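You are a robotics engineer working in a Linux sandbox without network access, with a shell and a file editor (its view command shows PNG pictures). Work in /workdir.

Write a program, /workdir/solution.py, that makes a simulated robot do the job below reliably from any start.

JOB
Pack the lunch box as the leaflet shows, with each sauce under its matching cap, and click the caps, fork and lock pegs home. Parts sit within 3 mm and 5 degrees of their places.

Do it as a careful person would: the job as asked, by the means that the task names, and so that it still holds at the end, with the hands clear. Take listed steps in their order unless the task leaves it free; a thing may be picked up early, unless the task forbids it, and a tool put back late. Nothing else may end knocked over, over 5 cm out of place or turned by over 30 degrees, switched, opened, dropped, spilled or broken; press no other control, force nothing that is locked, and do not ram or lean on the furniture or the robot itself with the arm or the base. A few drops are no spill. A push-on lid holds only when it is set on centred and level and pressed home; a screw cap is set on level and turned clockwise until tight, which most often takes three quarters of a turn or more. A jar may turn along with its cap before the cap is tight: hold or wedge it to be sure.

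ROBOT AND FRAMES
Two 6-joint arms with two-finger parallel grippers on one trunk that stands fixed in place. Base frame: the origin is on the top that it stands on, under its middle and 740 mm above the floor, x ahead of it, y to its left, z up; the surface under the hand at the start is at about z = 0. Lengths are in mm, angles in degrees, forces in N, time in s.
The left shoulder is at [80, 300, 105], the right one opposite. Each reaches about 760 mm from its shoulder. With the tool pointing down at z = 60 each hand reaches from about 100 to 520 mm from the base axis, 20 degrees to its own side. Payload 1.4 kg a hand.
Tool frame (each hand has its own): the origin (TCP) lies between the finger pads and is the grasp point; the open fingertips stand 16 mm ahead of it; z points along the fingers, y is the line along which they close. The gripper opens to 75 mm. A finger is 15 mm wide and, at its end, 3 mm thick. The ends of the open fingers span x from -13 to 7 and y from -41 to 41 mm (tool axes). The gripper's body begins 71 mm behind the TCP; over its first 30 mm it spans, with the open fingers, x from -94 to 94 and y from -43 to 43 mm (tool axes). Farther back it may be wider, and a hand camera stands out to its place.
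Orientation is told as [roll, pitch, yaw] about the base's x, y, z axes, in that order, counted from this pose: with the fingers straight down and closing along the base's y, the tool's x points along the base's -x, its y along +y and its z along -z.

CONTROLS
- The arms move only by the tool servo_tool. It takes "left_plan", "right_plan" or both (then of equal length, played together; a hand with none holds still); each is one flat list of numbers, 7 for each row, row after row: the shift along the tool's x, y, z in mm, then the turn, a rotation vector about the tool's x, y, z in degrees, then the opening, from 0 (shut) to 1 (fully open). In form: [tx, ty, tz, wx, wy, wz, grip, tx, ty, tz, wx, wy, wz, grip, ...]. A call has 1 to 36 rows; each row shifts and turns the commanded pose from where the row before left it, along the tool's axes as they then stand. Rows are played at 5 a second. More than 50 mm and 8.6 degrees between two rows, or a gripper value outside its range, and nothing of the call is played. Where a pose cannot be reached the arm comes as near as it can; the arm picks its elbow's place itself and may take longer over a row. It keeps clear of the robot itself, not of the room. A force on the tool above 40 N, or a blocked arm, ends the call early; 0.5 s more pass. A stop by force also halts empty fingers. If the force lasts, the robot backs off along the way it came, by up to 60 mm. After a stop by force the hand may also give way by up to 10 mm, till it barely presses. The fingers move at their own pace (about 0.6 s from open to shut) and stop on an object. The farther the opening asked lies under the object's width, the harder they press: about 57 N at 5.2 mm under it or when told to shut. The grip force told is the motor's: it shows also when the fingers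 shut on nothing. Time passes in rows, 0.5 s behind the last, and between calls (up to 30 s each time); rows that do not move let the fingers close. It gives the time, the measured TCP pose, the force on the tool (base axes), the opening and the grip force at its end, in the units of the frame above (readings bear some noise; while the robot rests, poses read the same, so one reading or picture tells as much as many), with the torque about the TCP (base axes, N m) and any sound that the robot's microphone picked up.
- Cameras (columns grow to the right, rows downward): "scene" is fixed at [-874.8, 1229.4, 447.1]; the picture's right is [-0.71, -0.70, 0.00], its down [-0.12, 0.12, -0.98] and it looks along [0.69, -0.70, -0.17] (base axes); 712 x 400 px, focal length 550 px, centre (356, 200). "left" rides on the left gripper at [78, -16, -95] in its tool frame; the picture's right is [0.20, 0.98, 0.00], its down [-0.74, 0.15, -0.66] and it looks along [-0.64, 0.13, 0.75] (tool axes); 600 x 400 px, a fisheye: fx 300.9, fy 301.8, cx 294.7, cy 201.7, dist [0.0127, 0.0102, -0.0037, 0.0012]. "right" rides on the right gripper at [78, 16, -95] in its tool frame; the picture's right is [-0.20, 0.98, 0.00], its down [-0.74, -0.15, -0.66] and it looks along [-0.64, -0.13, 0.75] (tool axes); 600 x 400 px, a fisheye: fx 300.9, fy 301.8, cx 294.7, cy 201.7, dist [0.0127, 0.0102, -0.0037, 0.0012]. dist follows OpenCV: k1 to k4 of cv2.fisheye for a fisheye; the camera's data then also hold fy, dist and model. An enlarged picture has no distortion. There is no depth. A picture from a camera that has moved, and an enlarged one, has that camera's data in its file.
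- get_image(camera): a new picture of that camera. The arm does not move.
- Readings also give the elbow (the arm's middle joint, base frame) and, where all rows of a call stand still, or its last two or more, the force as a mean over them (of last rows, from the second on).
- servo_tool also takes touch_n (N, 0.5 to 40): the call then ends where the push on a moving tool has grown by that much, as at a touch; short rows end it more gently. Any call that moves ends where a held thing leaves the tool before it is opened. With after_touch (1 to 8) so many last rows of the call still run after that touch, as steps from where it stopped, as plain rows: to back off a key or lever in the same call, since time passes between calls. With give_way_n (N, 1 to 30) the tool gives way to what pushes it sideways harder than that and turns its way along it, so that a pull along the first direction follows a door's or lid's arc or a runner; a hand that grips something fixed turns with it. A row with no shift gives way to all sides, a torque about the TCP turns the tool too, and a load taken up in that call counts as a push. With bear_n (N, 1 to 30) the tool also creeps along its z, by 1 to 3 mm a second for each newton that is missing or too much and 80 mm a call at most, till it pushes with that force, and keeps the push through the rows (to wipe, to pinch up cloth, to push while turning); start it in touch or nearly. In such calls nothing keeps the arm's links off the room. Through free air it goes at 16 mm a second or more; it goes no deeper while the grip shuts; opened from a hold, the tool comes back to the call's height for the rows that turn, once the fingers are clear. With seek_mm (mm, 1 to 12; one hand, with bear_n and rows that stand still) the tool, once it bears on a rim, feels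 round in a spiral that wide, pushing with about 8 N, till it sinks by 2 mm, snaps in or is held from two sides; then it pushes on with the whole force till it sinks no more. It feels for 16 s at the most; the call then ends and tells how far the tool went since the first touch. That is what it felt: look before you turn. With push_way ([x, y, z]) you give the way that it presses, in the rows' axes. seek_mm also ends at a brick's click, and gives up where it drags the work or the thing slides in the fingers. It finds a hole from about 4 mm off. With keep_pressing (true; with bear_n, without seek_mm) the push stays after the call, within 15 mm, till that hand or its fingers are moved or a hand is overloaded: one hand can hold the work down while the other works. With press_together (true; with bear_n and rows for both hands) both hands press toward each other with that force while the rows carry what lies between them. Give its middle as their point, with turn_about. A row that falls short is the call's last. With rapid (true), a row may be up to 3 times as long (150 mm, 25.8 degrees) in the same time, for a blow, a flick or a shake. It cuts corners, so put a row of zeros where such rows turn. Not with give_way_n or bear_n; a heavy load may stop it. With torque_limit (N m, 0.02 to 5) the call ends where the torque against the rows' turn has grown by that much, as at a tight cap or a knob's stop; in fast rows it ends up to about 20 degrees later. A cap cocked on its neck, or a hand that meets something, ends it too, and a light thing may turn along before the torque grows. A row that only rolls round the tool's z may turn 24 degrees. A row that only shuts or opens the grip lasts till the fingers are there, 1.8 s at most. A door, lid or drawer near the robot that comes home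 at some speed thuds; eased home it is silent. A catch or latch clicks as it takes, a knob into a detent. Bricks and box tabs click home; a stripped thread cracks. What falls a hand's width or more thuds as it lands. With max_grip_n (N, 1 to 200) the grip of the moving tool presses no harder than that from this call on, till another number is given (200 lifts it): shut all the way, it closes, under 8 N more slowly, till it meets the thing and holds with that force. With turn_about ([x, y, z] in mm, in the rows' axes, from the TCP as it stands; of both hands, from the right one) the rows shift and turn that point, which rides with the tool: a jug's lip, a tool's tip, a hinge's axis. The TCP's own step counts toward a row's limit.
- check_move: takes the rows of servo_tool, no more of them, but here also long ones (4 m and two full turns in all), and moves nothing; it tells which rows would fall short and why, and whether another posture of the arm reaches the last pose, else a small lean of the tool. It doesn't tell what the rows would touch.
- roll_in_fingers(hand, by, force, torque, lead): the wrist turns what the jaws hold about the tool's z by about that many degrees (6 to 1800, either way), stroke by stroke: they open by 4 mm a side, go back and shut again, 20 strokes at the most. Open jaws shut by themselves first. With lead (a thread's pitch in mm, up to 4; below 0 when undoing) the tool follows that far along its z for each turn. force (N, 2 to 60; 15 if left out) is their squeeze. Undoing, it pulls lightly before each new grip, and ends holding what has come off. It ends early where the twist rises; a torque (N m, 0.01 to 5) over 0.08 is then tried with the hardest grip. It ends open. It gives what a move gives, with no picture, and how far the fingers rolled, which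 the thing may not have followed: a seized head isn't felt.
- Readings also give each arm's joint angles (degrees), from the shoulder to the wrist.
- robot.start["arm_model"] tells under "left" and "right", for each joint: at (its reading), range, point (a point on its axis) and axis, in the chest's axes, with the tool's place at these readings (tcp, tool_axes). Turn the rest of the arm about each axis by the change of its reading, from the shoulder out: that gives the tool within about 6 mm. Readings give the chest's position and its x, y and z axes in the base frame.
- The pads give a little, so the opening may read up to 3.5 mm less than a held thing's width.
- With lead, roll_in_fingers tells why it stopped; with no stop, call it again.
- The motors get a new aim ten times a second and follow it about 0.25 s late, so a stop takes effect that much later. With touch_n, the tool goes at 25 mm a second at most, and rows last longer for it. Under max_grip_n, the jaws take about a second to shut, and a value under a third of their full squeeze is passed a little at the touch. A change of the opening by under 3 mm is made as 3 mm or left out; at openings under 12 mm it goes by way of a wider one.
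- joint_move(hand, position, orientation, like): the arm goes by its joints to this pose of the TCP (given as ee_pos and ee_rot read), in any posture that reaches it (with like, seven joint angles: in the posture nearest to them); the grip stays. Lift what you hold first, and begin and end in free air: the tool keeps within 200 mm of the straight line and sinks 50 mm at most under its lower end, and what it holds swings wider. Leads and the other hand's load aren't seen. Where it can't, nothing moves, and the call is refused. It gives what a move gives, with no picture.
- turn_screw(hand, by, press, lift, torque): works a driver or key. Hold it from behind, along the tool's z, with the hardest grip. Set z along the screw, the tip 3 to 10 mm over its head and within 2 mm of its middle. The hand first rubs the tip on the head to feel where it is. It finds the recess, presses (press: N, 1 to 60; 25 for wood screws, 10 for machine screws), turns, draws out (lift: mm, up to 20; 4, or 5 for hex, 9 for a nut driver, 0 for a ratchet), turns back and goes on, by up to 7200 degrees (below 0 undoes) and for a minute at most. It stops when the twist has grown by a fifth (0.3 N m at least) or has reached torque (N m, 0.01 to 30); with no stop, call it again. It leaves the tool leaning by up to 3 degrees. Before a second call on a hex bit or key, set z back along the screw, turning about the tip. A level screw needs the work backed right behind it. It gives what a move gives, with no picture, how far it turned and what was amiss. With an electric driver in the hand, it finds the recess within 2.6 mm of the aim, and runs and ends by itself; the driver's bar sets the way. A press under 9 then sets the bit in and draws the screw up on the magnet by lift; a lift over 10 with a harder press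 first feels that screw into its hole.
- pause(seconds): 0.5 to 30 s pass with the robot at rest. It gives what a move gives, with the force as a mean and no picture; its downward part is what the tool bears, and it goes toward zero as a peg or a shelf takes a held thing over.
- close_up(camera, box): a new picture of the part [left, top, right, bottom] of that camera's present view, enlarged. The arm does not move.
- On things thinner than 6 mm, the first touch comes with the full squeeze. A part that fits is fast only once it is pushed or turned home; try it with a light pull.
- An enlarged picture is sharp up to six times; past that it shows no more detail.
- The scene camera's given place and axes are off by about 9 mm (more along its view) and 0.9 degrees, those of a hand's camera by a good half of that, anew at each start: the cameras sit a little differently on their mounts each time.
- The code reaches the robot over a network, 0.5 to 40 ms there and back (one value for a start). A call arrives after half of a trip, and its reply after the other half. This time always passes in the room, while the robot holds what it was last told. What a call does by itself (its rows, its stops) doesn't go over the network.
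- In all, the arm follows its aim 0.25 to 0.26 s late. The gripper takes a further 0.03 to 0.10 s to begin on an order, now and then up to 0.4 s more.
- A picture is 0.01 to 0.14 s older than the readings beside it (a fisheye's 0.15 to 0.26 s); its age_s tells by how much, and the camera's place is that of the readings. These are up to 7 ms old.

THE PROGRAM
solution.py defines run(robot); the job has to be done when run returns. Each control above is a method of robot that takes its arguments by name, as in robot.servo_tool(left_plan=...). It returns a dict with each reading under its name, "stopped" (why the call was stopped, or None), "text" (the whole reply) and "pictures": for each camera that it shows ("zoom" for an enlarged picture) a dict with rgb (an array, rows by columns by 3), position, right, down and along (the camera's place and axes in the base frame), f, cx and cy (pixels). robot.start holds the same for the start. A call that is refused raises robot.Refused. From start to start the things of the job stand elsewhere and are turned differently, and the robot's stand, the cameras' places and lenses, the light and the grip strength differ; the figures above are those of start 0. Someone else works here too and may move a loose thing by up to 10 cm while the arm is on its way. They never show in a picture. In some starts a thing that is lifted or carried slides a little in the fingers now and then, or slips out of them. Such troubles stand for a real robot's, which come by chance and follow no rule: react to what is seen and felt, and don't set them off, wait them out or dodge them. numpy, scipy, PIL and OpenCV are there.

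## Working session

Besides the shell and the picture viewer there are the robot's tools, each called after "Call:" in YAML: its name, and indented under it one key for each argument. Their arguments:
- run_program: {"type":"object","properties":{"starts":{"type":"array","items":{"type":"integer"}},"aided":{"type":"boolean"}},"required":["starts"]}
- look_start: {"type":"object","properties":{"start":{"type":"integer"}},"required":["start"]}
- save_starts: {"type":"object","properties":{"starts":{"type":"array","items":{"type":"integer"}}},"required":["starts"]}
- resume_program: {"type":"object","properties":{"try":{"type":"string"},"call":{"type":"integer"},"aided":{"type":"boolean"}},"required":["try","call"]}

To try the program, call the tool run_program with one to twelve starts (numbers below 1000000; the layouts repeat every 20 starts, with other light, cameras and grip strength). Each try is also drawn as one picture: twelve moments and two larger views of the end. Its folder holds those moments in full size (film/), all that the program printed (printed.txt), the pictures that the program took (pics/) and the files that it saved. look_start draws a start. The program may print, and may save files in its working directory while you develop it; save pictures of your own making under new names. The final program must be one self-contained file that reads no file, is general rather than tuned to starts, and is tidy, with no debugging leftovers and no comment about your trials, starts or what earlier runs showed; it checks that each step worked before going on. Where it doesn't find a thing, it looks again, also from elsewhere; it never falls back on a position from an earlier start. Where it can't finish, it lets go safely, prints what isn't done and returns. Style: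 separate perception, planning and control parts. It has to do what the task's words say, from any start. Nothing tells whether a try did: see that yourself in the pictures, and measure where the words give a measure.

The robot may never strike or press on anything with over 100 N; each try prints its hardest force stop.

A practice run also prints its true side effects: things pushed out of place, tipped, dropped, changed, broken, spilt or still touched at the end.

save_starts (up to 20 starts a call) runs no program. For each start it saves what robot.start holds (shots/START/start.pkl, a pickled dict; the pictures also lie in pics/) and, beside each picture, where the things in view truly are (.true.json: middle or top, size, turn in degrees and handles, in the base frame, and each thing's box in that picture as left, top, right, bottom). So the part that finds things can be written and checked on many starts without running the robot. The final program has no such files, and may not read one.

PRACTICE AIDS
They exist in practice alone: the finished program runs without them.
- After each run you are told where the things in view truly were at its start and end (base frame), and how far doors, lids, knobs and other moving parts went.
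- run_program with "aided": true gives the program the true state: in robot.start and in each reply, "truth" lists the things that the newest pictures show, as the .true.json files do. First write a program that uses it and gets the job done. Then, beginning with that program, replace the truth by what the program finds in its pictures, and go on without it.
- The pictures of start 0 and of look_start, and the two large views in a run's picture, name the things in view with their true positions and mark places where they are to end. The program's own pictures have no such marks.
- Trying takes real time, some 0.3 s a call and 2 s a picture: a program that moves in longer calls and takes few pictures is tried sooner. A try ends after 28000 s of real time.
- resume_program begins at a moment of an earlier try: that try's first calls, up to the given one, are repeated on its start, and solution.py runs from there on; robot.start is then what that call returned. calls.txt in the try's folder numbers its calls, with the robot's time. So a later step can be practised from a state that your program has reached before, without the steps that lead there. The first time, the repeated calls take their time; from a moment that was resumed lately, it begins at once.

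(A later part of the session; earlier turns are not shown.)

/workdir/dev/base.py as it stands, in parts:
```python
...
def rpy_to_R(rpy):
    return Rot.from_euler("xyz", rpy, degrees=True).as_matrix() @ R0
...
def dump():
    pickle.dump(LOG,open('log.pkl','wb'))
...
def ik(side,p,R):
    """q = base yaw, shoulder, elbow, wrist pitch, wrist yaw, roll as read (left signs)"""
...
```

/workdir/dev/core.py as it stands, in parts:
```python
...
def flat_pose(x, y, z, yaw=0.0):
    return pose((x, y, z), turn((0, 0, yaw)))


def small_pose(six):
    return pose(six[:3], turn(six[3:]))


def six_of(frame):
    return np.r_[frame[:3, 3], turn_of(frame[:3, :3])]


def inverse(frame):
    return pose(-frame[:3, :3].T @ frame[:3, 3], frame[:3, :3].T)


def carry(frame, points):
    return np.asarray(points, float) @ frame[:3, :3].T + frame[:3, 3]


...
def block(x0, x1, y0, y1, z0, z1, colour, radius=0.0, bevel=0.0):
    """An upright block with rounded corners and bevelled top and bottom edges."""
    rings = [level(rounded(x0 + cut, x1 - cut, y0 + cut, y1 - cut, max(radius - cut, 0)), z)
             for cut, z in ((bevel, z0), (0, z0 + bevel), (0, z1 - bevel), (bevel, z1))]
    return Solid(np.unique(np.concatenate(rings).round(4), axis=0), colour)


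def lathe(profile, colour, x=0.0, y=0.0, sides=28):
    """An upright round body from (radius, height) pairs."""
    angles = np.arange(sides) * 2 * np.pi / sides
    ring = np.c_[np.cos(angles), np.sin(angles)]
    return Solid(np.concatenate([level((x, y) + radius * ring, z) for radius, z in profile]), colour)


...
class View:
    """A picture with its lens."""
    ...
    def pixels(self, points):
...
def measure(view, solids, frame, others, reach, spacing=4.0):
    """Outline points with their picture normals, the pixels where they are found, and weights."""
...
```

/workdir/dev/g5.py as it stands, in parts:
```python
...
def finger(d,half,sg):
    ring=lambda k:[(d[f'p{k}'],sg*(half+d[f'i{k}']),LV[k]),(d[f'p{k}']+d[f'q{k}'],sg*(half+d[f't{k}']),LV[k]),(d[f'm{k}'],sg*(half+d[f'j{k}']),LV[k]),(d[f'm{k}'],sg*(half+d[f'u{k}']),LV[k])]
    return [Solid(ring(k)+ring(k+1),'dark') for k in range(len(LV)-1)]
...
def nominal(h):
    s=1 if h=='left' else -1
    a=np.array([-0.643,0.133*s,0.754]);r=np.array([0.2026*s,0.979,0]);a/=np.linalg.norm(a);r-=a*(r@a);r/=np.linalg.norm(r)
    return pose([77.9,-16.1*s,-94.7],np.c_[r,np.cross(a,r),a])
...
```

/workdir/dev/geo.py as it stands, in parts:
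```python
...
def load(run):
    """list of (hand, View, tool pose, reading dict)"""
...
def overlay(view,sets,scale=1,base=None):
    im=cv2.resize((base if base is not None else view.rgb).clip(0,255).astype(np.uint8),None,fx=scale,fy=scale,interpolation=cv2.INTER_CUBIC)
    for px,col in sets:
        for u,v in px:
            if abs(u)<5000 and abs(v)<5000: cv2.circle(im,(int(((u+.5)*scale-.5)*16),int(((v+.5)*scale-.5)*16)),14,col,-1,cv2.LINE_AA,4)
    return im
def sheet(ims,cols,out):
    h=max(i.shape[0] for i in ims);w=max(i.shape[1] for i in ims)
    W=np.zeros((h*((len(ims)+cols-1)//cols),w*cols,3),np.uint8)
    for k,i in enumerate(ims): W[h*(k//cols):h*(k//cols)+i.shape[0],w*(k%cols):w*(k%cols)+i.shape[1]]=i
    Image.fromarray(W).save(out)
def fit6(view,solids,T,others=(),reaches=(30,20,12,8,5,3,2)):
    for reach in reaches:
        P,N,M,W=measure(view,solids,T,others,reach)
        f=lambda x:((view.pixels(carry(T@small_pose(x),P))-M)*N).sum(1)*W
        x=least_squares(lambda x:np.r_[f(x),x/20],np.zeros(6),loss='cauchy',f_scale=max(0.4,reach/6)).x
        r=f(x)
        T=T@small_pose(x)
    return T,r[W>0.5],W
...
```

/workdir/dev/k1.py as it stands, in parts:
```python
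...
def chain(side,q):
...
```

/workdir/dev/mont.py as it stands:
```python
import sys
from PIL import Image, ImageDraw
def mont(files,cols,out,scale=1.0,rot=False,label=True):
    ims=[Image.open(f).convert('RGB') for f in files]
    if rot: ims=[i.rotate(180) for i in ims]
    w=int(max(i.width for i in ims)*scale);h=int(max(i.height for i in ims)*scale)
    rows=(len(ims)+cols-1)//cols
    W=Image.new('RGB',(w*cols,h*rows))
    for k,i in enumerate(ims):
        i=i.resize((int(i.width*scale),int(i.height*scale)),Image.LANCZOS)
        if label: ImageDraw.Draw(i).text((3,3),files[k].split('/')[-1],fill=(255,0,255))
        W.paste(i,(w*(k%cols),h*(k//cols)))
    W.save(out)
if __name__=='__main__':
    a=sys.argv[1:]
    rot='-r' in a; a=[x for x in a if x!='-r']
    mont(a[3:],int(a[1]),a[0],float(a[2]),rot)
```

Call:
run_program:
  starts: [4,13,16]
  aided: true

```text
start 4: the program ran to its end; ended at 303 s after 348 calls; force stops 0; side effects: none; picture: runs/010_start4/film.png
truly, at the start (base frame, mm): lunch box middle [254.0, 19.0, 33.0], turned 108.0 degrees; ice pack middle [427.0, 372.0, 12.0], turned -89.0 degrees; rolled lettuce wrap middle [357.0, 371.0, 20.0], turned -89.0 degrees; long divider middle [297.0, 358.0, 30.0], turned -89.0 degrees; short divider middle [298.0, 223.0, 30.0], turned -89.0 degrees; ketchup pot middle [242.0, 353.0, 26.0], turned -89.0 degrees; mustard pot middle [243.0, 283.0, 26.0], turned -89.0 degrees; mayo pot middle [241.0, 423.0, 26.0], turned -89.0 degrees; mini shaker middle [241.0, 213.0, 29.0], turned -89.0 degrees; lunch box lid middle [345.0, -245.0, 20.0], turned -78.0 degrees; red pot cap middle [316.0, -400.0, 10.0], turned -78.0 degrees; yellow pot cap middle [449.0, -371.0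, 10.0], turned -78.0 degrees; white pot cap middle [383.0, -385.0, 10.0], turned -78.0 degrees; lunch fork middle [222.0, -263.0, 17.0], turned -78.0 degrees; lock peg middle [428.0, 225.0, 19.0], turned -89.0 degrees; lock peg middle [363.0, 224.0, 19.0], turned -89.0 degrees
truly, at the end (base frame, mm): lunch box middle [254.0, 19.0, 33.0], turned 108.0 degrees; ice pack middle [427.0, 372.0, 12.0], turned -89.0 degrees; rolled lettuce wrap middle [357.0, 371.0, 20.0], turned -89.0 degrees; long divider middle [297.0, 358.0, 30.0], turned -89.0 degrees; short divider middle [298.0, 223.0, 30.0], turned -89.0 degrees; ketchup pot middle [242.0, 353.0, 26.0], turned -89.0 degrees; mustard pot middle [243.0, 283.0, 26.0], turned -89.0 degrees; mini shaker middle [241.0, 213.0, 29.0], turned -89.0 degrees; lunch box lid middle [345.0, -245.0, 20.0], turned -78.0 degrees; red pot cap middle [316.0, -400.0, 10.0], turned -78.0 degrees; yellow pot cap middle [449.0, -371.0, 10.0], turned -78.0 degrees; white pot cap middle [383.0, -385.0, 10.0], turned -78.0 degrees; lunch fork middle [222.0, -263.0, 17.0], turned -78.0 degrees; lock peg middle [428.0, 225.0, 19.0], turned -89.0 degrees; lock peg middle [363.0, 224.0, 19.0], turned -89.0 degrees; second lunch tray middle [333.0, -286.0, 7.0], turned -78.0 degrees

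start 13: the program ran to its end; ended at 305 s after 346 calls; force stops 0; side effects: none; picture: runs/010_start13/film.png
truly, at the start (base frame, mm): lunch box middle [276.0, 10.0, 33.0], turned 92.0 degrees; ice pack middle [423.0, 370.0, 12.0], turned -93.0 degrees; rolled lettuce wrap middle [354.0, 374.0, 20.0], turned -93.0 degrees; long divider middle [293.0, 365.0, 30.0], turned -93.0 degrees; short divider middle [286.0, 230.0, 30.0], turned -93.0 degrees; ketchup pot middle [238.0, 363.0, 26.0], turned -93.0 degrees; mustard pot middle [234.0, 293.0, 26.0], turned -93.0 degrees; mayo pot middle [241.0, 433.0, 27.0], turned -93.0 degrees; mini shaker middle [229.0, 223.0, 29.0], turned -93.0 degrees; lunch box lid middle [344.0, -240.0, 20.0], turned -85.0 degrees; red pot cap middle [296.0, -390.0, 10.0], turned -85.0 degrees; yellow pot cap middle [432.0, -378.0, 10.0], turned -85.0 degrees; white pot cap middle [364.0, -384.0, 10.0], turned -85.0 degrees; lunch fork middle [220.0, -242.0, 17.0], turned -85.0 degrees; lock peg middle [416.0, 224.0, 19.0], turned -93.0 degrees; lock peg middle [351.0, 227.0, 19.0], turned -93.0 degrees
truly, at the end (base frame, mm): lunch box middle [276.0, 10.0, 33.0], turned 92.0 degrees; ice pack middle [423.0, 370.0, 12.0], turned -93.0 degrees; rolled lettuce wrap middle [354.0, 374.0, 20.0], turned -93.0 degrees; long divider middle [293.0, 365.0, 30.0], turned -93.0 degrees; short divider middle [286.0, 230.0, 30.0], turned -93.0 degrees; ketchup pot middle [238.0, 363.0, 26.0], turned -93.0 degrees; mustard pot middle [234.0, 293.0, 26.0], turned -93.0 degrees; mayo pot middle [241.0, 433.0, 27.0], turned -93.0 degrees; mini shaker middle [229.0, 223.0, 29.0], turned -93.0 degrees; lunch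 box lid middle [344.0, -240.0, 20.0], turned -85.0 degrees; red pot cap middle [296.0, -390.0, 10.0], turned -85.0 degrees; yellow pot cap middle [432.0, -378.0, 10.0], turned -85.0 degrees; white pot cap middle [364.0, -384.0, 10.0], turned -85.0 degrees; lunch fork middle [220.0, -242.0, 17.0], turned -85.0 degrees; lock peg middle [416.0, 224.0, 19.0], turned -93.0 degrees; lock peg middle [351.0, 227.0, 19.0], turned -93.0 degrees
!! time_s: 239.5
left_ee_pos: [202.9, 300.5, 153.0]
left_ee_rot: [0.8, 0.1, -0.1]
left_force: [0.3, 0.1, -0.5]
left_wrist_torque: [0.01, -0.03, 0.02]
left_width: 74.8
left_finger_force: 0.0
left_joint an
!! time_s: 240.7
left_ee_pos: [202.9, 300.5, 153.0]
left_ee_rot: [0.8, 0.1, -0.1]
left_force: [-0.1, 0.4, 0.2]
left_wrist_torque: [0.02, 0.04, 0.03]
left_width: 74.8
left_finger_force: 0.0
left_joint ang

start 16: the program ran to its end; ended at 303 s after 346 calls; force stops 0; side effects: none; picture: runs/010_start16/film.png
truly, at the start (base frame, mm): lunch box middle [271.0, 33.0, 33.0], turned 165.0 degrees; ice pack middle [410.0, 384.0, 12.0], turned -88.0 degrees; rolled lettuce wrap middle [341.0, 380.0, 20.0], turned -88.0 degrees; long divider middle [281.0, 366.0, 30.0], turned -88.0 degrees; short divider middle [287.0, 231.0, 30.0], turned -88.0 degrees; ketchup pot middle [226.0, 359.0, 26.0], turned -88.0 degrees; mustard pot middle [229.0, 289.0, 26.0], turned -88.0 degrees; mayo pot middle [223.0, 428.0, 27.0], turned -88.0 degrees; mini shaker middle [230.0, 219.0, 29.0], turned -88.0 degrees; lunch box lid middle [339.0, -239.0, 20.0], turned -100.0 degrees; red pot cap middle [253.0, -371.0, 10.0], turned -100.0 degrees; yellow pot cap middle [387.0, -395.0, 10.0], turned -100.0 degrees; white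 pot cap middle [320.0, -383.0, 10.0], turned -100.0 degrees; lunch fork middle [218.0, -208.0, 17.0], turned -100.0 degrees; lock peg middle [417.0, 237.0, 19.0], turned -88.0 degrees; lock peg middle [352.0, 234.0, 19.0], turned -88.0 degrees
truly, at the end (base frame, mm): lunch box middle [271.0, 33.0, 33.0], turned 165.0 degrees; ice pack middle [410.0, 384.0, 12.0], turned -88.0 degrees; rolled lettuce wrap middle [341.0, 380.0, 20.0], turned -88.0 degrees; long divider middle [281.0, 366.0, 30.0], turned -88.0 degrees; short divider middle [287.0, 231.0, 30.0], turned -88.0 degrees; ketchup pot middle [226.0, 359.0, 26.0], turned -88.0 degrees; mustard pot middle [229.0, 289.0, 26.0], turned -88.0 degrees; mayo pot middle [223.0, 428.0, 27.0], turned -88.0 degrees; mini shaker middle [230.0, 219.0, 29.0], turned -88.0 degrees; lunch box lid middle [339.0, -239.0, 20.0], turned -100.0 degrees; red pot cap middle [253.0, -371.0, 10.0], turned -100.0 degrees; yellow pot cap middle [387.0, -395.0, 10.0], turned -100.0 degrees; white pot cap middle [320.0, -383.0, 10.0], turned -100.0 degrees; lunch fork middle [218.0, -208.0, 17.0], turned -100.0 degrees; lock peg middle [417.0, 237.0, 19.0], turned -88.0 degrees; lock peg middle [352.0, 234.0, 19.0], turned -88.0 degrees
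!! time_s: 222.5
left_ee_pos: [201.3, 301.5, 150.4]
left_ee_rot: [0.2, 0.2, 0.2]
left_force: [0.7, -1.0, 0.6]
left_wrist_torque: [0.03, 0.02, 0.05]
left_width: 74.7
left_finger_force: 0.1
left_joint angl
```

```bash
cd /workdir/dev; rm -f boxviews.pkl trayviews.pkl tray2views.pkl; cat > f1.py <<'E'
import pickle,numpy as np,sys
from base import *
import matplotlib; matplotlib.use('Agg')
E
python3 -c "import matplotlib" ; cat > f1.py <<'E'
import pickle,numpy as np,sys
from base import *
np.set_printoptions(precision=2,suppress=True,linewidth=200)
for run in('010_start4','010_start13','010_start16'):
  L=pickle.load(open(f'../runs/{run}/log.pkl','rb'))
  for h in('left','right'):
    rows=[]
    for n,k,r in L:
        if n=='servo_tool' and h+'_plan' in k:
            if 'out of reach' in r['text']: print([l for l in r['text'].split('\n') if 'reach' in l]); break
            rows.append((ik(h,*k['cmd']),ik(h,r[h+'_ee_pos'],rpy_to_R(r[h+'_ee_rot']))))
    C=np.array([r[0] for r in rows]);Q=np.array([r[1] for r in rows])
    E=C-Q;D=np.diff(C,axis=0,prepend=C[:1]);DQ=np.diff(Q,axis=0,prepend=Q[:1])
    print(run,h,len(rows))
    for j in range(6):
        up=DQ[:,j]>0.25;dn=DQ[:,j]<-0.25;st=abs(DQ[:,j])<0.06
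        big=abs(DQ[:,j])>3
        f=lambda m:f'{E[m,j].mean():.2f}±{E[m,j].std():.2f}({m.sum()})' if m.any() else '-'
        print(' j',j,'big up',f(up&big),'dn',f(dn&big),'| small up',f(up&~big),'dn',f(dn&~big),'stuck',st.sum(),E[st,j].min().round(2) if st.any() else '',E[st,j].max().round(2) if st.any() else '')
    if run=='010_start4' and h=='left':
        for i in range(len(C)-40,len(C)-10): print(D[i],DQ[i],E[i])
E
python3 f1.py
```

```text
010_start4 left 123
 j 0 big up 0.19±0.17(16) dn -0.11±0.34(13) | small up 0.13±0.16(23) dn -0.21±0.16(27) stuck 17 -0.3 0.17
 j 1 big up 0.68±0.25(19) dn -0.44±0.21(19) | small up 0.67±0.35(16) dn -0.33±0.35(15) stuck 33 -0.77 1.0
 j 2 big up 0.16±0.28(19) dn -0.78±0.30(19) | small up -0.08±0.32(22) dn -0.78±0.35(28) stuck 18 -1.07 0.25
 j 3 big up 0.33±0.24(17) dn -0.24±0.23(15) | small up 0.32±0.23(29) dn -0.11±0.27(29) stuck 13 -0.44 0.48
 j 4 big up 0.26±0.15(15) dn -0.23±0.09(18) | small up 0.23±0.13(29) dn -0.24±0.13(31) stuck 12 -0.25 0.49
 j 5 big up 0.43±0.20(21) dn -0.15±0.35(24) | small up 0.42±0.21(24) dn -0.08±0.16(22) stuck 19 -0.1 0.44
[ 0.06 -1.2   1.71 -1.34 -0.38 -0.21] [ 0.09 -0.07  1.23 -0.87 -0.13 -0.01] [-0.14 -0.71  0.31 -0.51 -0.1   0.05]
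[ 0.14  0.64 -1.13  0.87 -0.57 -0.62] [-0.02  0.01 -0.21  0.24 -0.4  -0.42] [ 0.02 -0.08 -0.61  0.12 -0.28 -0.15]
[-1.21 -0.51  2.03 -2.79 -2.69 -3.81] [-1.01 -0.2   1.22 -2.43 -2.71 -3.71] [-0.18 -0.39  0.2  -0.25 -0.25 -0.25]
[ 0.23  0.74 -0.24  0.41  1.04  1.59] [ 0.15 -0.04  0.19  0.18  0.69  0.94] [-0.09  0.4  -0.22 -0.02  0.09  0.4 ]
[ 0.27 -0.48  0.26 -0.04  0.35  0.01] [ 0.08  0.02 -0.04  0.04  0.2  -0.02] [ 0.1  -0.1   0.08 -0.09  0.25  0.44]
[-0.54  2.54 -2.6   2.52 -1.24 -1.45] [-0.38  1.4  -1.36  2.12 -0.9  -0.88] [-0.06  1.04 -1.16  0.3  -0.1  -0.13]
[ 0.22 -0.45  0.03  0.13  0.59  1.8 ] [ 0.16 -0.05 -0.05  0.11  0.37  0.96] [ 0.    0.64 -1.07  0.33  0.12  0.71]
[-1.72 -0.77 -0.4   0.65 -0.48 -0.05] [-1.42 -0.01 -0.66  0.75 -0.32  0.38] [-0.3  -0.11 -0.81  0.22 -0.05  0.28]
[ 0.59 -1.25  0.51  0.03 -1.22  0.71] [ 0.23 -1.07  0.01 -0.02 -1.04  0.34] [ 0.06 -0.29 -0.3   0.27 -0.23  0.65]
[ 0.32  0.18  0.38 -0.42  0.98  0.59] [ 0.13  0.06  0.04 -0.18  0.4   0.43] [ 0.25 -0.17  0.04  0.04  0.35  0.81]
[ 0.8   0.84 -1.01  0.6   0.36  0.36] [0.98 0.04 0.01 0.07 0.48 0.88] [ 0.07  0.63 -0.98  0.57  0.24  0.3 ]
[-0.34 -0.25  0.42 -0.32 -1.05 -0.63] [-0.09  0.16 -0.28  0.17 -0.6  -0.29] [-0.18  0.22 -0.29  0.08 -0.21 -0.04]
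[-0.29 -0.41  0.1   0.05  0.06  0.47] [-0.18 -0.    0.04  0.06  0.09  0.32] [-0.29 -0.19 -0.22  0.07 -0.24  0.1 ]
[-0.08 -0.88  1.69 -1.54  1.18 -0.3 ] [-0.17 -0.68  1.63 -1.2   0.53 -0.07] [-0.2  -0.39 -0.16 -0.28  0.41 -0.12]
[0.5  1.71 0.07 0.15 0.55 0.03] [ 0.39  0.49  0.21 -0.14  0.75  0.08] [-0.08  0.83 -0.3   0.01  0.22 -0.17]
[ 0.01 -1.09  0.49 -0.24  0.64 -0.08] [ 0.04 -0.03  0.56 -0.25  0.78 -0.16] [-0.11 -0.23 -0.37  0.02  0.08 -0.1 ]
[-0.56  0.43 -1.32  0.85 -1.05 -0.04] [-0.34 -0.03 -0.64  0.4  -0.78 -0.04] [-0.34  0.22 -1.05  0.48 -0.2  -0.1 ]
[ 2.13  1.09 -1.78  0.96  2.85 -0.24] [ 1.63  0.42 -1.83  0.9   2.16 -0.26] [ 0.17  0.89 -1.01  0.54  0.5  -0.07]
[-0.58 -0.21  0.52 -0.05 -0.7   0.1 ] [-0.2   0.18 -0.01  0.12 -0.13 -0.  ] [-0.21  0.5  -0.48  0.37 -0.07  0.03]
[ 0.26  0.19 -0.11  0.21 -0.47 -0.79] [-0.03  0.18  0.08  0.09 -0.51 -0.83] [ 0.08  0.51 -0.66  0.5  -0.03  0.07]
[ 1.18 -3.93  5.17 -4.51  2.86  1.32] [ 1.09 -2.9   4.45 -3.72  2.38  1.1 ] [ 0.17 -0.51  0.06 -0.3   0.45  0.29]
[-0.6   0.57 -0.53  0.78 -0.73  0.12] [-0.15  0.05 -0.08  0.22 -0.12  0.05] [-0.27  0.   -0.4   0.26 -0.16  0.36]
[-1.04 -0.04  0.1   0.17 -2.41  0.29] [-0.79  0.02  0.08  0.   -2.21  0.5 ] [-0.52 -0.06 -0.38  0.43 -0.37  0.15]
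[-0.3   1.07 -1.8   1.87 -1.03 -1.7 ] [-0.54  0.01 -0.88  1.66 -1.18 -1.44] [-0.28  1.   -1.29  0.63 -0.21 -0.12]
[ 0.22 -0.11 -0.23  0.08  0.34  1.08] [ 0.05  0.2  -0.35  0.16  0.1   0.35] [-0.12  0.69 -1.17  0.55  0.03  0.61]
[-0.04  0.48 -0.99  0.68 -0.46 -0.28] [-0.03  0.41 -0.93  0.69 -0.41 -0.03] [-0.13  0.76 -1.23  0.55 -0.02  0.36]
[ 0.84 -1.8   2.9  -3.96  1.79  2.55] [ 0.58 -0.89  2.2  -3.55  1.56  2.38] [ 0.12 -0.14 -0.53  0.14  0.21  0.53]
[-0.52  0.19  0.5  -0.12 -0.14  0.17] [-0.33 -0.09  0.37 -0.19 -0.11  0.07] [-0.06  0.14 -0.4   0.22  0.18  0.63]
[-0.03  1.08 -1.53  1.32 -0.25 -0.36] [ 0.02  0.41 -0.97  1.27  0.01  0.02] [-0.11  0.81 -0.96  0.27 -0.08  0.25]
[ 0.09  5.05 -4.53  3.52 -1.07  0.57] [ 0.09  4.88 -4.12  3.18 -0.71  0.28] [-0.11  0.99 -1.37  0.6  -0.44  0.53]
010_start4 right 123
 j 0 big up 0.03±0.22(17) dn -0.29±0.31(13) | small up 0.06±0.15(25) dn -0.24±0.12(21) stuck 15 -0.36 0.13
 j 1 big up 0.57±0.28(19) dn -0.36±0.24(16) | small up 0.74±0.41(13) dn -0.31±0.25(20) stuck 27 -1.36 1.06
 j 2 big up 0.23±0.31(17) dn -0.53±0.35(19) | small up 0.19±0.28(26) dn -0.45±0.42(22) stuck 15 -0.75 1.24
 j 3 big up 0.15±0.20(12) dn -0.22±0.22(13) | small up 0.11±0.24(29) dn -0.21±0.27(33) stuck 12 -0.36 0.37
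 j 4 big up 0.28±0.13(14) dn -0.38±0.17(15) | small up 0.11±0.18(25) dn -0.36±0.15(33) stuck 15 -0.48 0.41
 j 5 big up 0.14±0.22(21) dn -0.43±0.27(21) | small up 0.09±0.16(25) dn -0.41±0.16(24) stuck 18 -0.56 0.17
010_start13 left 121
 j 0 big up 0.09±0.12(16) dn -0.26±0.21(14) | small up 0.03±0.13(22) dn -0.24±0.13(24) stuck 18 -0.36 0.08
 j 1 big up 0.48±0.34(15) dn -0.45±0.29(15) | small up 0.43±0.24(22) dn -0.55±0.27(24) stuck 22 -0.59 0.68
 j 2 big up 0.15±0.49(19) dn -0.56±0.39(20) | small up 0.07±0.31(30) dn -0.54±0.29(23) stuck 15 -0.99 0.75
 j 3 big up 0.15±0.30(17) dn -0.34±0.26(14) | small up 0.05±0.26(31) dn -0.34±0.26(33) stuck 11 -0.59 -0.05
 j 4 big up 0.15±0.14(11) dn -0.44±0.23(12) | small up -0.03±0.17(28) dn -0.56±0.16(27) stuck 17 -0.87 0.19
 j 5 big up 0.39±0.22(20) dn -0.27±0.20(18) | small up 0.43±0.15(18) dn -0.15±0.19(28) stuck 16 -0.26 0.5
['right hand out of reach, approached as far as the arm can: row 9 (row 9: joint 4 at its end (1 is at the shoulder); short by 6.0 mm and 8.0 degrees)']
010_start13 right 44
 j 0 big up 0.23±0.17(18) dn -0.18±0.15(13) | small up 0.11±0.12(5) dn - stuck 5 -0.78 -0.64
 j 1 big up 0.35±0.16(14) dn -0.42±0.25(10) | small up 0.05±0.36(6) dn -0.47±0.20(8) stuck 5 -1.01 -0.83
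 j 2 big up 0.33±0.16(11) dn -0.40±0.34(15) | small up 0.46±0.35(7) dn -0.02±0.39(6) stuck 5 0.71 1.13
 j 3 big up 0.04±0.34(7) dn -0.47±0.11(10) | small up 0.04±0.24(11) dn -0.17±0.31(8) stuck 7 -0.11 0.07
 j 4 big up 0.37±0.19(11) dn -0.19±0.12(10) | small up 0.21±0.19(7) dn -0.03±0.13(9) stuck 7 0.09 0.12
 j 5 big up 0.21±0.22(16) dn -0.44±0.18(20) | small up 0.05±0.00(1) dn -0.50±0.00(1) stuck 4 -0.79 -0.74
010_start16 left 119
 j 0 big up 0.29±0.11(16) dn -0.16±0.17(13) | small up 0.33±0.12(18) dn -0.12±0.12(22) stuck 21 -0.39 0.39
 j 1 big up 0.55±0.12(14) dn -0.46±0.18(18) | small up 0.63±0.15(20) dn -0.52±0.23(20) stuck 26 -0.67 0.69
 j 2 big up 0.28±0.20(18) dn -0.46±0.18(18) | small up 0.36±0.16(19) dn -0.48±0.18(23) stuck 17 -0.63 0.36
 j 3 big up 0.11±0.18(14) dn -0.19±0.17(14) | small up 0.10±0.17(33) dn -0.23±0.21(26) stuck 12 -0.29 0.29
 j 4 big up 0.25±0.14(14) dn -0.17±0.15(11) | small up 0.34±0.13(26) dn -0.16±0.14(25) stuck 21 -0.39 0.43
 j 5 big up 0.54±0.15(17) dn -0.10±0.17(20) | small up 0.51±0.14(23) dn 0.06±0.15(25) stuck 16 -0.44 0.58
['right hand out of reach, approached as far as the arm can: row 6 (row 6: joint 4 at its end (1 is at the shoulder); short by 2.0 mm and 4.0 degrees)']
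010_start16 right 41
 j 0 big up 0.28±0.13(13) dn -0.16±0.12(9) | small up 0.24±0.06(5) dn -0.08±0.14(9) stuck 4 -0.37 -0.13
 j 1 big up 0.73±0.23(14) dn -0.34±0.19(16) | small up 0.49±0.20(2) dn -0.03±0.45(3) stuck 4 -0.41 -0.24
 j 2 big up 0.22±0.20(14) dn -0.62±0.27(14) | small up 0.12±0.26(8) dn - stuck 4 0.23 0.71
 j 3 big up 0.27±0.14(8) dn -0.19±0.20(10) | small up 0.10±0.15(7) dn 0.10±0.24(5) stuck 6 0.2 0.46
 j 4 big up 0.37±0.12(9) dn -0.13±0.13(12) | small up 0.13±0.28(6) dn -0.05±0.25(8) stuck 6 0.02 0.06
 j 5 big up 0.52±0.15(17) dn -0.12±0.16(18) | small up - dn - stuck 5 -0.37 -0.19Traceback (most recent call last):
  File "<string>", line 1, in <module>
    import matplotlib
ModuleNotFoundError: No module named 'matplotlib'
```

```bash
cd /workdir/dev; cat > k2.py <<'E'
from geo import *
from base import rpy_to_R, ik
from g5 import nominal
from k1 import chain
import json
np.set_printoptions(precision=2,suppress=True,linewidth=200)
BOX=[block(-95,95,-75,75,0,66,'teal',10,1.3)]+[block(-15,15,*sorted((s*70,s*99)),56,65.6,'teal') for s in(1,-1)]
DISC=[lathe([(13,4.05),(13,4.1)],c,-68+46*i,-36) for i,c in enumerate(('red','yellow','white'))]
def items(run):
    L=pickle.load(open(f'../runs/{run}/log.pkl','rb'));out=[];last=None;cmd={}
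    tr={t['name']:t for t in L[0][2]['truth']}
    for n,k,r in L:
        if n=='servo_tool': cmd['left' if 'left_plan' in k else 'right']=k['cmd']
        if 'left_ee_pos' in r: last=r
        if 'tag' in k:
            h=k['camera'];p=list(r['pictures'].values())[0]
            out.append(dict(hand=h,tag=k['tag'],pic=p,rd=last,cmd=cmd[h],q=ik(h,last[h+'_ee_pos'],rpy_to_R(last[h+'_ee_rot'])),keys=list(r)))
    return out,tr
HAND=[block(-95,8,-62,62,-120,16,'dark')]
if __name__=='__main__':
  from g5 import finger
  import g5
  fd=pickle.load(open('fingerviews.pkl','rb'))[1]; pickle.dump(fd,open('fd.pkl','wb'))
  O=[]
  for run in('010_start4','010_start13','010_start16'):
    V,tr=items(run); print(V[0]['keys'])
    t=tr['lunch box'];B=flat_pose(*t['centre'][:2],0,t['yaw'])
    for h in('left','right'):
        err=np.eye(4);first=True
        for v in V:
            if v['hand']!=h or v['tag'] not in('box','small'): continue
            w=View(v['pic']);M=nominal(h);half=v['rd'][h+'_width']/2
            oth=[(finger(fd,half,1)+finger(fd,half,-1),inverse(M))]
            tool=chain(h,v['q'])[0]
            T,r,W=fit6(w,BOX,inverse(tool@err@M)@B,oth,reaches=(40,40,30,20,12,8,5,3,2) if first else (20,12,8,5,3,2))
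            good=(abs(r)<0.6).sum()/len(W)
            e=inverse(tool)@B@inverse(T)@inverse(M)
            if good>0.6: err=e;first=False
            P,N,Mm,W=measure(w,BOX,T,oth,2)
            f=lambda x:((w.pixels(carry(T@small_pose(x),P))-Mm)*N).sum(1)*W
            J=np.array([(f(np.eye(6)[j]*.01)-f(np.zeros(6)))/.01 for j in range(6)]).T
            O.append(dict(run=run,hand=h,q=v['q'],qc=ik(h,*v['cmd']),T=T,B=B,good=good,H=J.T@J,tag=v['tag'],n=len(W)))
            if run=='010_start4' and h=='left': print(v['tag'],v['q'].round(0),six_of(e),round(good,2),len(W))
  pickle.dump(O,open('k2.pkl','wb'))
  print(np.array([o['good'] for o in O]))
E
time python3 k2.py; rm fingerviews.pkl
```

```text
['stopped', 'text', '1.53 times; it has an f, cx and cy of its own', 'truth', 'pictures']
box [57. 18. 81. 77. 84.  3.] [-0.01  8.47  1.85 -0.48  1.45  5.4 ] 0.9 181
box [61. 23. 73. 79. 94. 33.] [-1.53  5.84  2.75 -0.82  1.2   5.97] 0.94 174
box [50. 13. 89. 77. 90. -8.] [-1.97  2.87  0.74 -0.19  1.41  5.29] 0.69 203
box [ 54.   8.  89.  77.  95. -13.] [0.36 5.41 1.67 0.52 1.76 5.5 ] 0.7 194
box [54.  8. 98. 73. 88. 92.] [-2.47  2.9   2.52 -1.   -0.48  6.28] 0.75 215
box [  59.   17.   76.   80.   89. -106.] [ 6.71 -2.17 -0.61 -0.63  0.36  5.55] 0.65 192
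box [ 50.  -0. 103.  76.  93.  21.] [-0.52  3.22  0.81 -0.75  1.19  6.55] 0.63 184
box [ 67.  -0.  99.  79. 101.  92.] [ 0.24  3.21  2.23 -1.26 -0.27  6.5 ] 0.85 174
box [ 59.   7.  92.  75.  84. -12.] [ 5.56 10.26 -2.47  2.52  1.36  4.74] 0.46 199
box [58.  2. 97. 81. 96. 83.] [-0.58  2.03  1.49 -1.04  0.26  6.  ] 0.77 198
box [ 56.   5.  98.  71. 101.  39.] [ 0.96  2.28  0.82 -0.86  0.94  5.7 ] 0.85 190
box [ 43.   5.  89.  75.  85. -18.] [0.34 4.44 0.72 0.14 1.84 5.33] 0.72 164
box [53. 16. 85. 76. 98. 23.] [-1.36  4.77  1.72 -0.27  1.03  6.28] 0.89 207
box [ 54.  -3. 104.  72.  93. -81.] [ 3.87  5.86 -2.86  2.6   1.47  5.46] 0.65 158
box [ 57.   9.  91.  77.  91. -20.] [10.73  6.04  0.31  0.12 -0.25  5.42] 0.43 175
box [ 49.  -1. 101.  70.  93.  45.] [ 0.43  3.84  0.78 -1.1   1.36  6.62] 0.87 173
box [  55.    9.   94.   78.   94. -100.] [ 5.15  4.23  2.48  1.74 -0.65  5.4 ] 0.56 174
box [62.  8. 96. 77. 91. -4.] [ 6.85 12.44 -3.02  2.81  1.07  6.21] 0.6 174
box [52.  8. 96. 70. 85. 27.] [-0.63  4.71  0.15 -0.98  1.87  6.58] 0.85 204
box [47.  5. 94. 70. 92. -7.] [1.1  2.51 1.51 0.3  1.3  5.5 ] 0.75 175
box [ 48.  16.  77.  80.  92. -37.] [ 1.57  1.83 -3.17 -0.23  2.27  5.37] 0.77 182
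box [45.  8. 91. 70. 89. 12.] [-0.23  3.1   0.97 -0.79  1.64  6.6 ] 0.76 171
small [56. 11. 95. 74. 91.  7.] [ 3.02 10.73 -1.74  2.15  2.08  5.79] 0.52 276
small [56. 11. 95. 73. 91.  7.] [ 3.14  9.01 -1.53  1.8   2.1   6.16] 0.52 281
small [55. 11. 94. 76. 90.  6.] [ 2.33  8.93 -1.38  2.03  1.87  6.1 ] 0.44 269
small [56. 11. 96. 74. 90.  6.] [ 3.99 11.01 -1.82  2.22  1.67  6.18] 0.36 275
small [56. 11. 97. 72. 90.  5.] [ 2.3   9.26 -0.44  1.46  3.09  4.78] 0.39 278
small [56. 11. 94. 75. 90.  5.] [ 2.61 10.46 -1.06  2.04  1.98  5.73] 0.48 276
small [56. 10. 96. 72. 90.  6.] [ 4.1  10.84 -0.65  1.97  2.44  5.99] 0.42 276
small [55. 10. 95. 74. 89.  6.] [ 3.43  9.77 -1.66  2.24  1.89  6.1 ] 0.45 269
small [57. 10. 96. 73. 92.  6.] [ 3.28 11.13 -2.6   2.29  1.74  5.95] 0.45 274
small [56. 12. 95. 75. 89.  5.] [ 2.97  8.99 -1.46  2.02  1.93  6.26] 0.4 275
small [57. 12. 95. 74. 91.  8.] [ 3.75 10.49 -1.71  2.16  2.14  5.97] 0.49 273
small [56. 12. 93. 74. 91.  5.] [ 2.76  8.45 -1.29  1.87  2.13  5.96] 0.49 281
small [55. 12. 95. 74. 91.  5.] [ 1.72  9.76 -1.72  2.57  2.07  5.99] 0.43 280
small [57. 12. 95. 74. 92.  7.] [ 2.56 10.03 -1.13  1.92  1.91  5.88] 0.49 278
['stopped', 'text', '1.53 times; it has an f, cx and cy of its own', 'truth', 'pictures']
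['stopped', 'text', '1.53 times; it has an f, cx and cy of its own', 'truth', 'pictures']
[0.9  0.94 0.69 0.7  0.75 0.65 0.63 0.85 0.47 0.77 0.85 0.72 0.89 0.65 0.43 0.87 0.56 0.6  0.85 0.75 0.77 0.76 0.52 0.52 0.44 0.36 0.39 0.48 0.42 0.45 0.45 0.4  0.49 0.49 0.43 0.49 0.62 0.34 0.79
 0.71 0.96 0.95 0.5  0.67 0.72 0.9  0.69 0.54 0.8  0.89 0.72 0.69 0.9  0.69 0.86 0.61 0.84 0.53 0.61 0.64 0.62 0.58 0.57 0.59 0.66 0.64 0.66 0.57 0.61 0.64 0.64 0.6  0.62 0.79 0.51 0.82 0.9  0.46
 0.82 0.9  0.88 0.66 0.65 0.6  0.74 0.78 0.8  0.69 0.79 0.75 0.8  0.8  0.53 0.88 0.55 0.56 0.71 0.66 0.67 0.58 0.57 0.58 0.56 0.6  0.56 0.58 0.59 0.63 0.65 0.37 0.68 0.87 0.6  0.14 0.72 0.69 0.67
 0.27 0.77 0.77 0.8  0.19 0.72 0.84 0.43 0.87 0.87 0.74 0.82 0.75 0.66 0.63 0.66 0.65 0.63 0.6  0.65 0.65 0.65 0.64 0.63 0.66 0.61 0.62 0.92 0.92 0.49 0.69 0.51 0.77 0.76 0.83 0.72 0.59 0.8  0.83
 0.98 0.96 0.85 0.86 0.62 0.83 0.57 0.63 0.64 0.6  0.52 0.53 0.48 0.47 0.51 0.45 0.49 0.53 0.5  0.5  0.53 0.52 0.49 0.6  0.91 0.28 0.7  0.69 0.93 0.82 0.81 0.66 0.71 0.72 0.41 0.55 0.66 0.46 0.95
 0.72 0.66 0.36 0.43 0.41 0.64 0.9  0.62 0.62 0.64 0.62 0.57 0.57 0.62 0.61 0.65 0.63 0.6  0.6  0.52 0.62]
real	0m16.542s
user	0m16.247s
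sys	0m0.395s
```

```bash
cd /workdir/dev; cat > k3.py <<'E'
from k2 import *
from g5 import finger
fd=pickle.load(open('fd.pkl','rb'))
O=pickle.load(open('k2.pkl','rb'))
V=[v for v in items('010_start4')[0] if v['hand']=='left' and v['tag'] in('box','small')]
ims=[]
for i in(2,8,14,16,22,25):
    v=V[i];w=View(v['pic']);T=O[i]['T'];half=v['rd']['left_width']/2
    oth=[(finger(fd,half,1)+finger(fd,half,-1),inverse(nominal('left')))]
    P,N,M,W=measure(w,BOX,T,oth,3)
    ims.append(overlay(w,[(w.pixels(carry(T,P)),(255,0,255)),(M[W>.5],(255,255,0))]))
sheet(ims,3,'../pics/m.png')
E
python3 k3.py
```

```text
(no output)
```

View /workdir/pics/m.png

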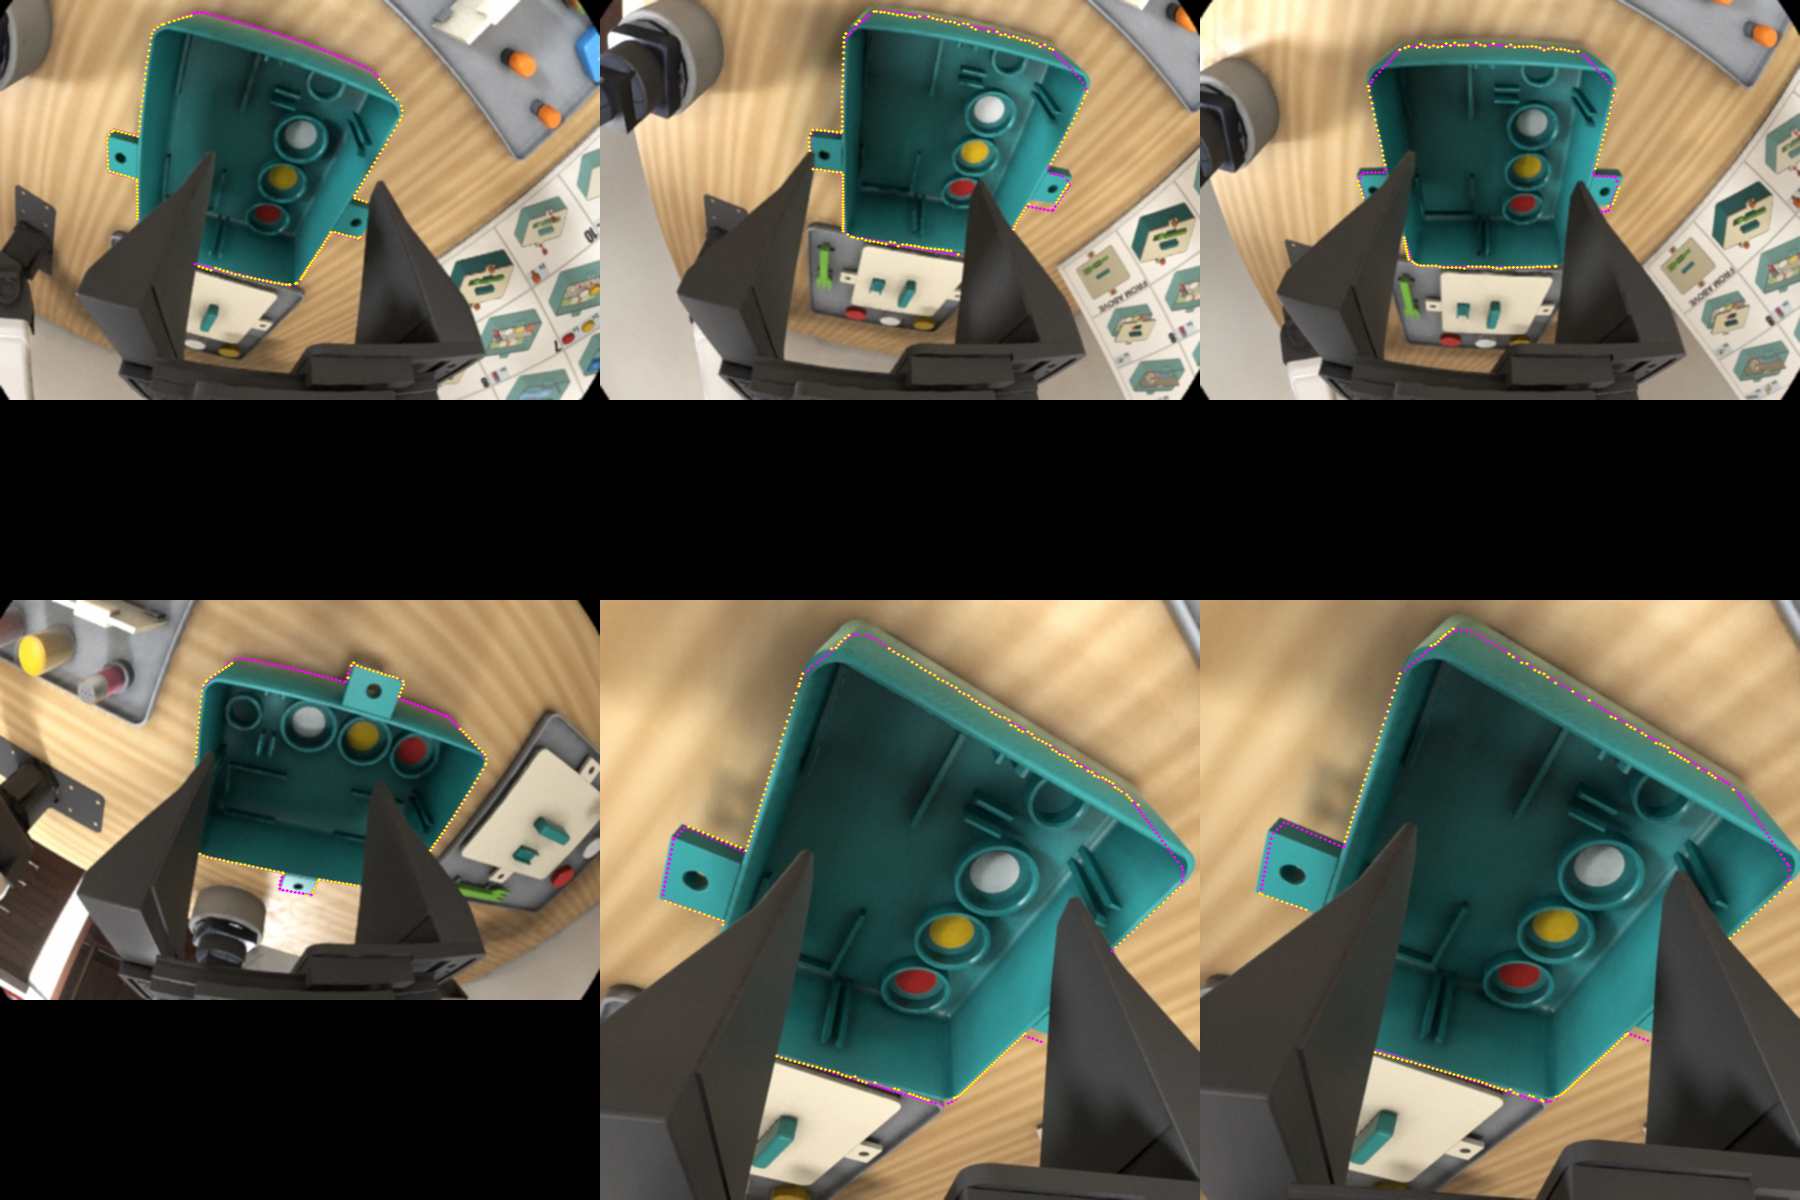

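```bash
cd /workdir; python3 dev/mont.py pics/m.png 5 0.62 $(for i in $(seq 0 19); do if [ $((i%2)) = 0 ]; then echo shots/$i/pics/000_left.png; else echo shots/$i/pics/000_right.png; fi; done)
```

```text
(no output)
```

View /workdir/pics/m.png

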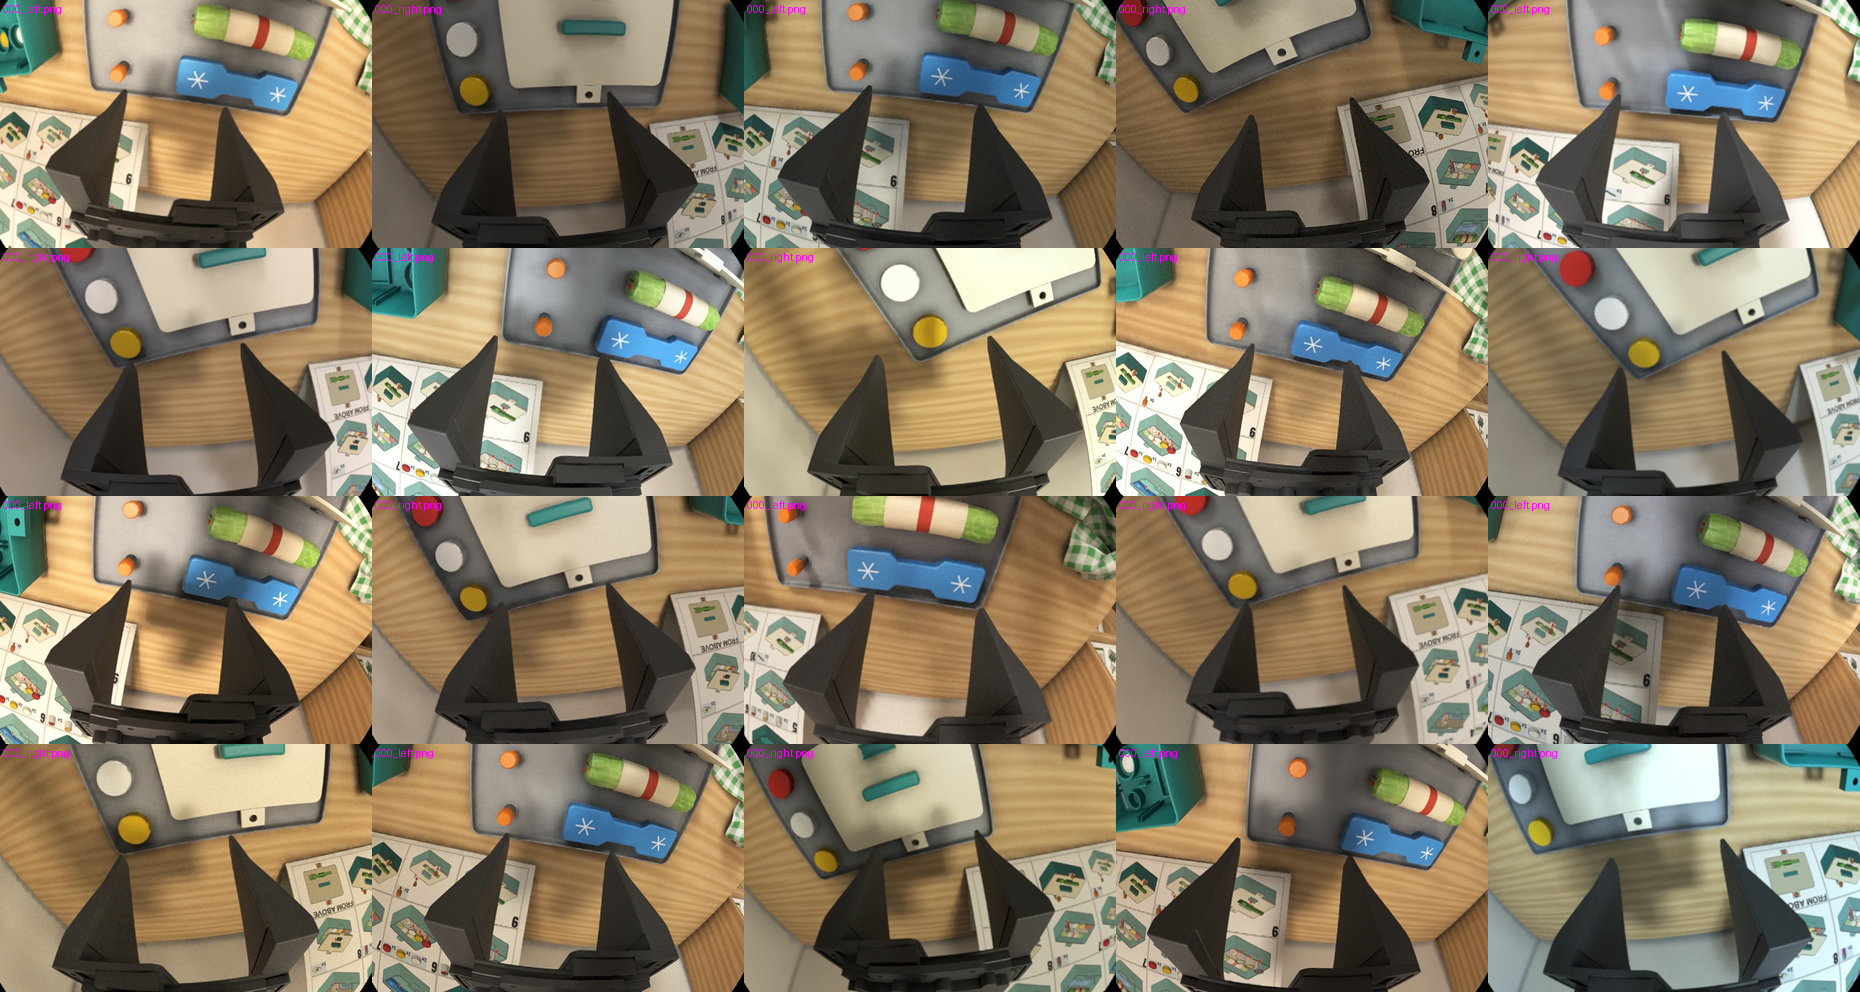

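```bash
cd /workdir/dev; cat > t1.py <<'E'
from k2 import *
V=[v for v in items('010_start4')[0] if v['tag']=='finger']
L=[v for v in load('008_start15') if v['zoom']]
g=lambda a:(255*(a/255.)**0.6).astype(np.uint8)
sheet([g(V[i]['pic']['rgb']) for i in(0,2,3)]+[g(L[i]['pic']['rgb'])[:,:600] for i in(0,2,4)],3,'../pics/m.png')
print(pickle.load(open('fd.pkl','rb')).__len__(),[V[i]['rd']['left_width'] for i in range(5)])
E
python3 t1.py
```

```text
63 [75.0, 45.0, 18.9, 0.0, 75.0]
```

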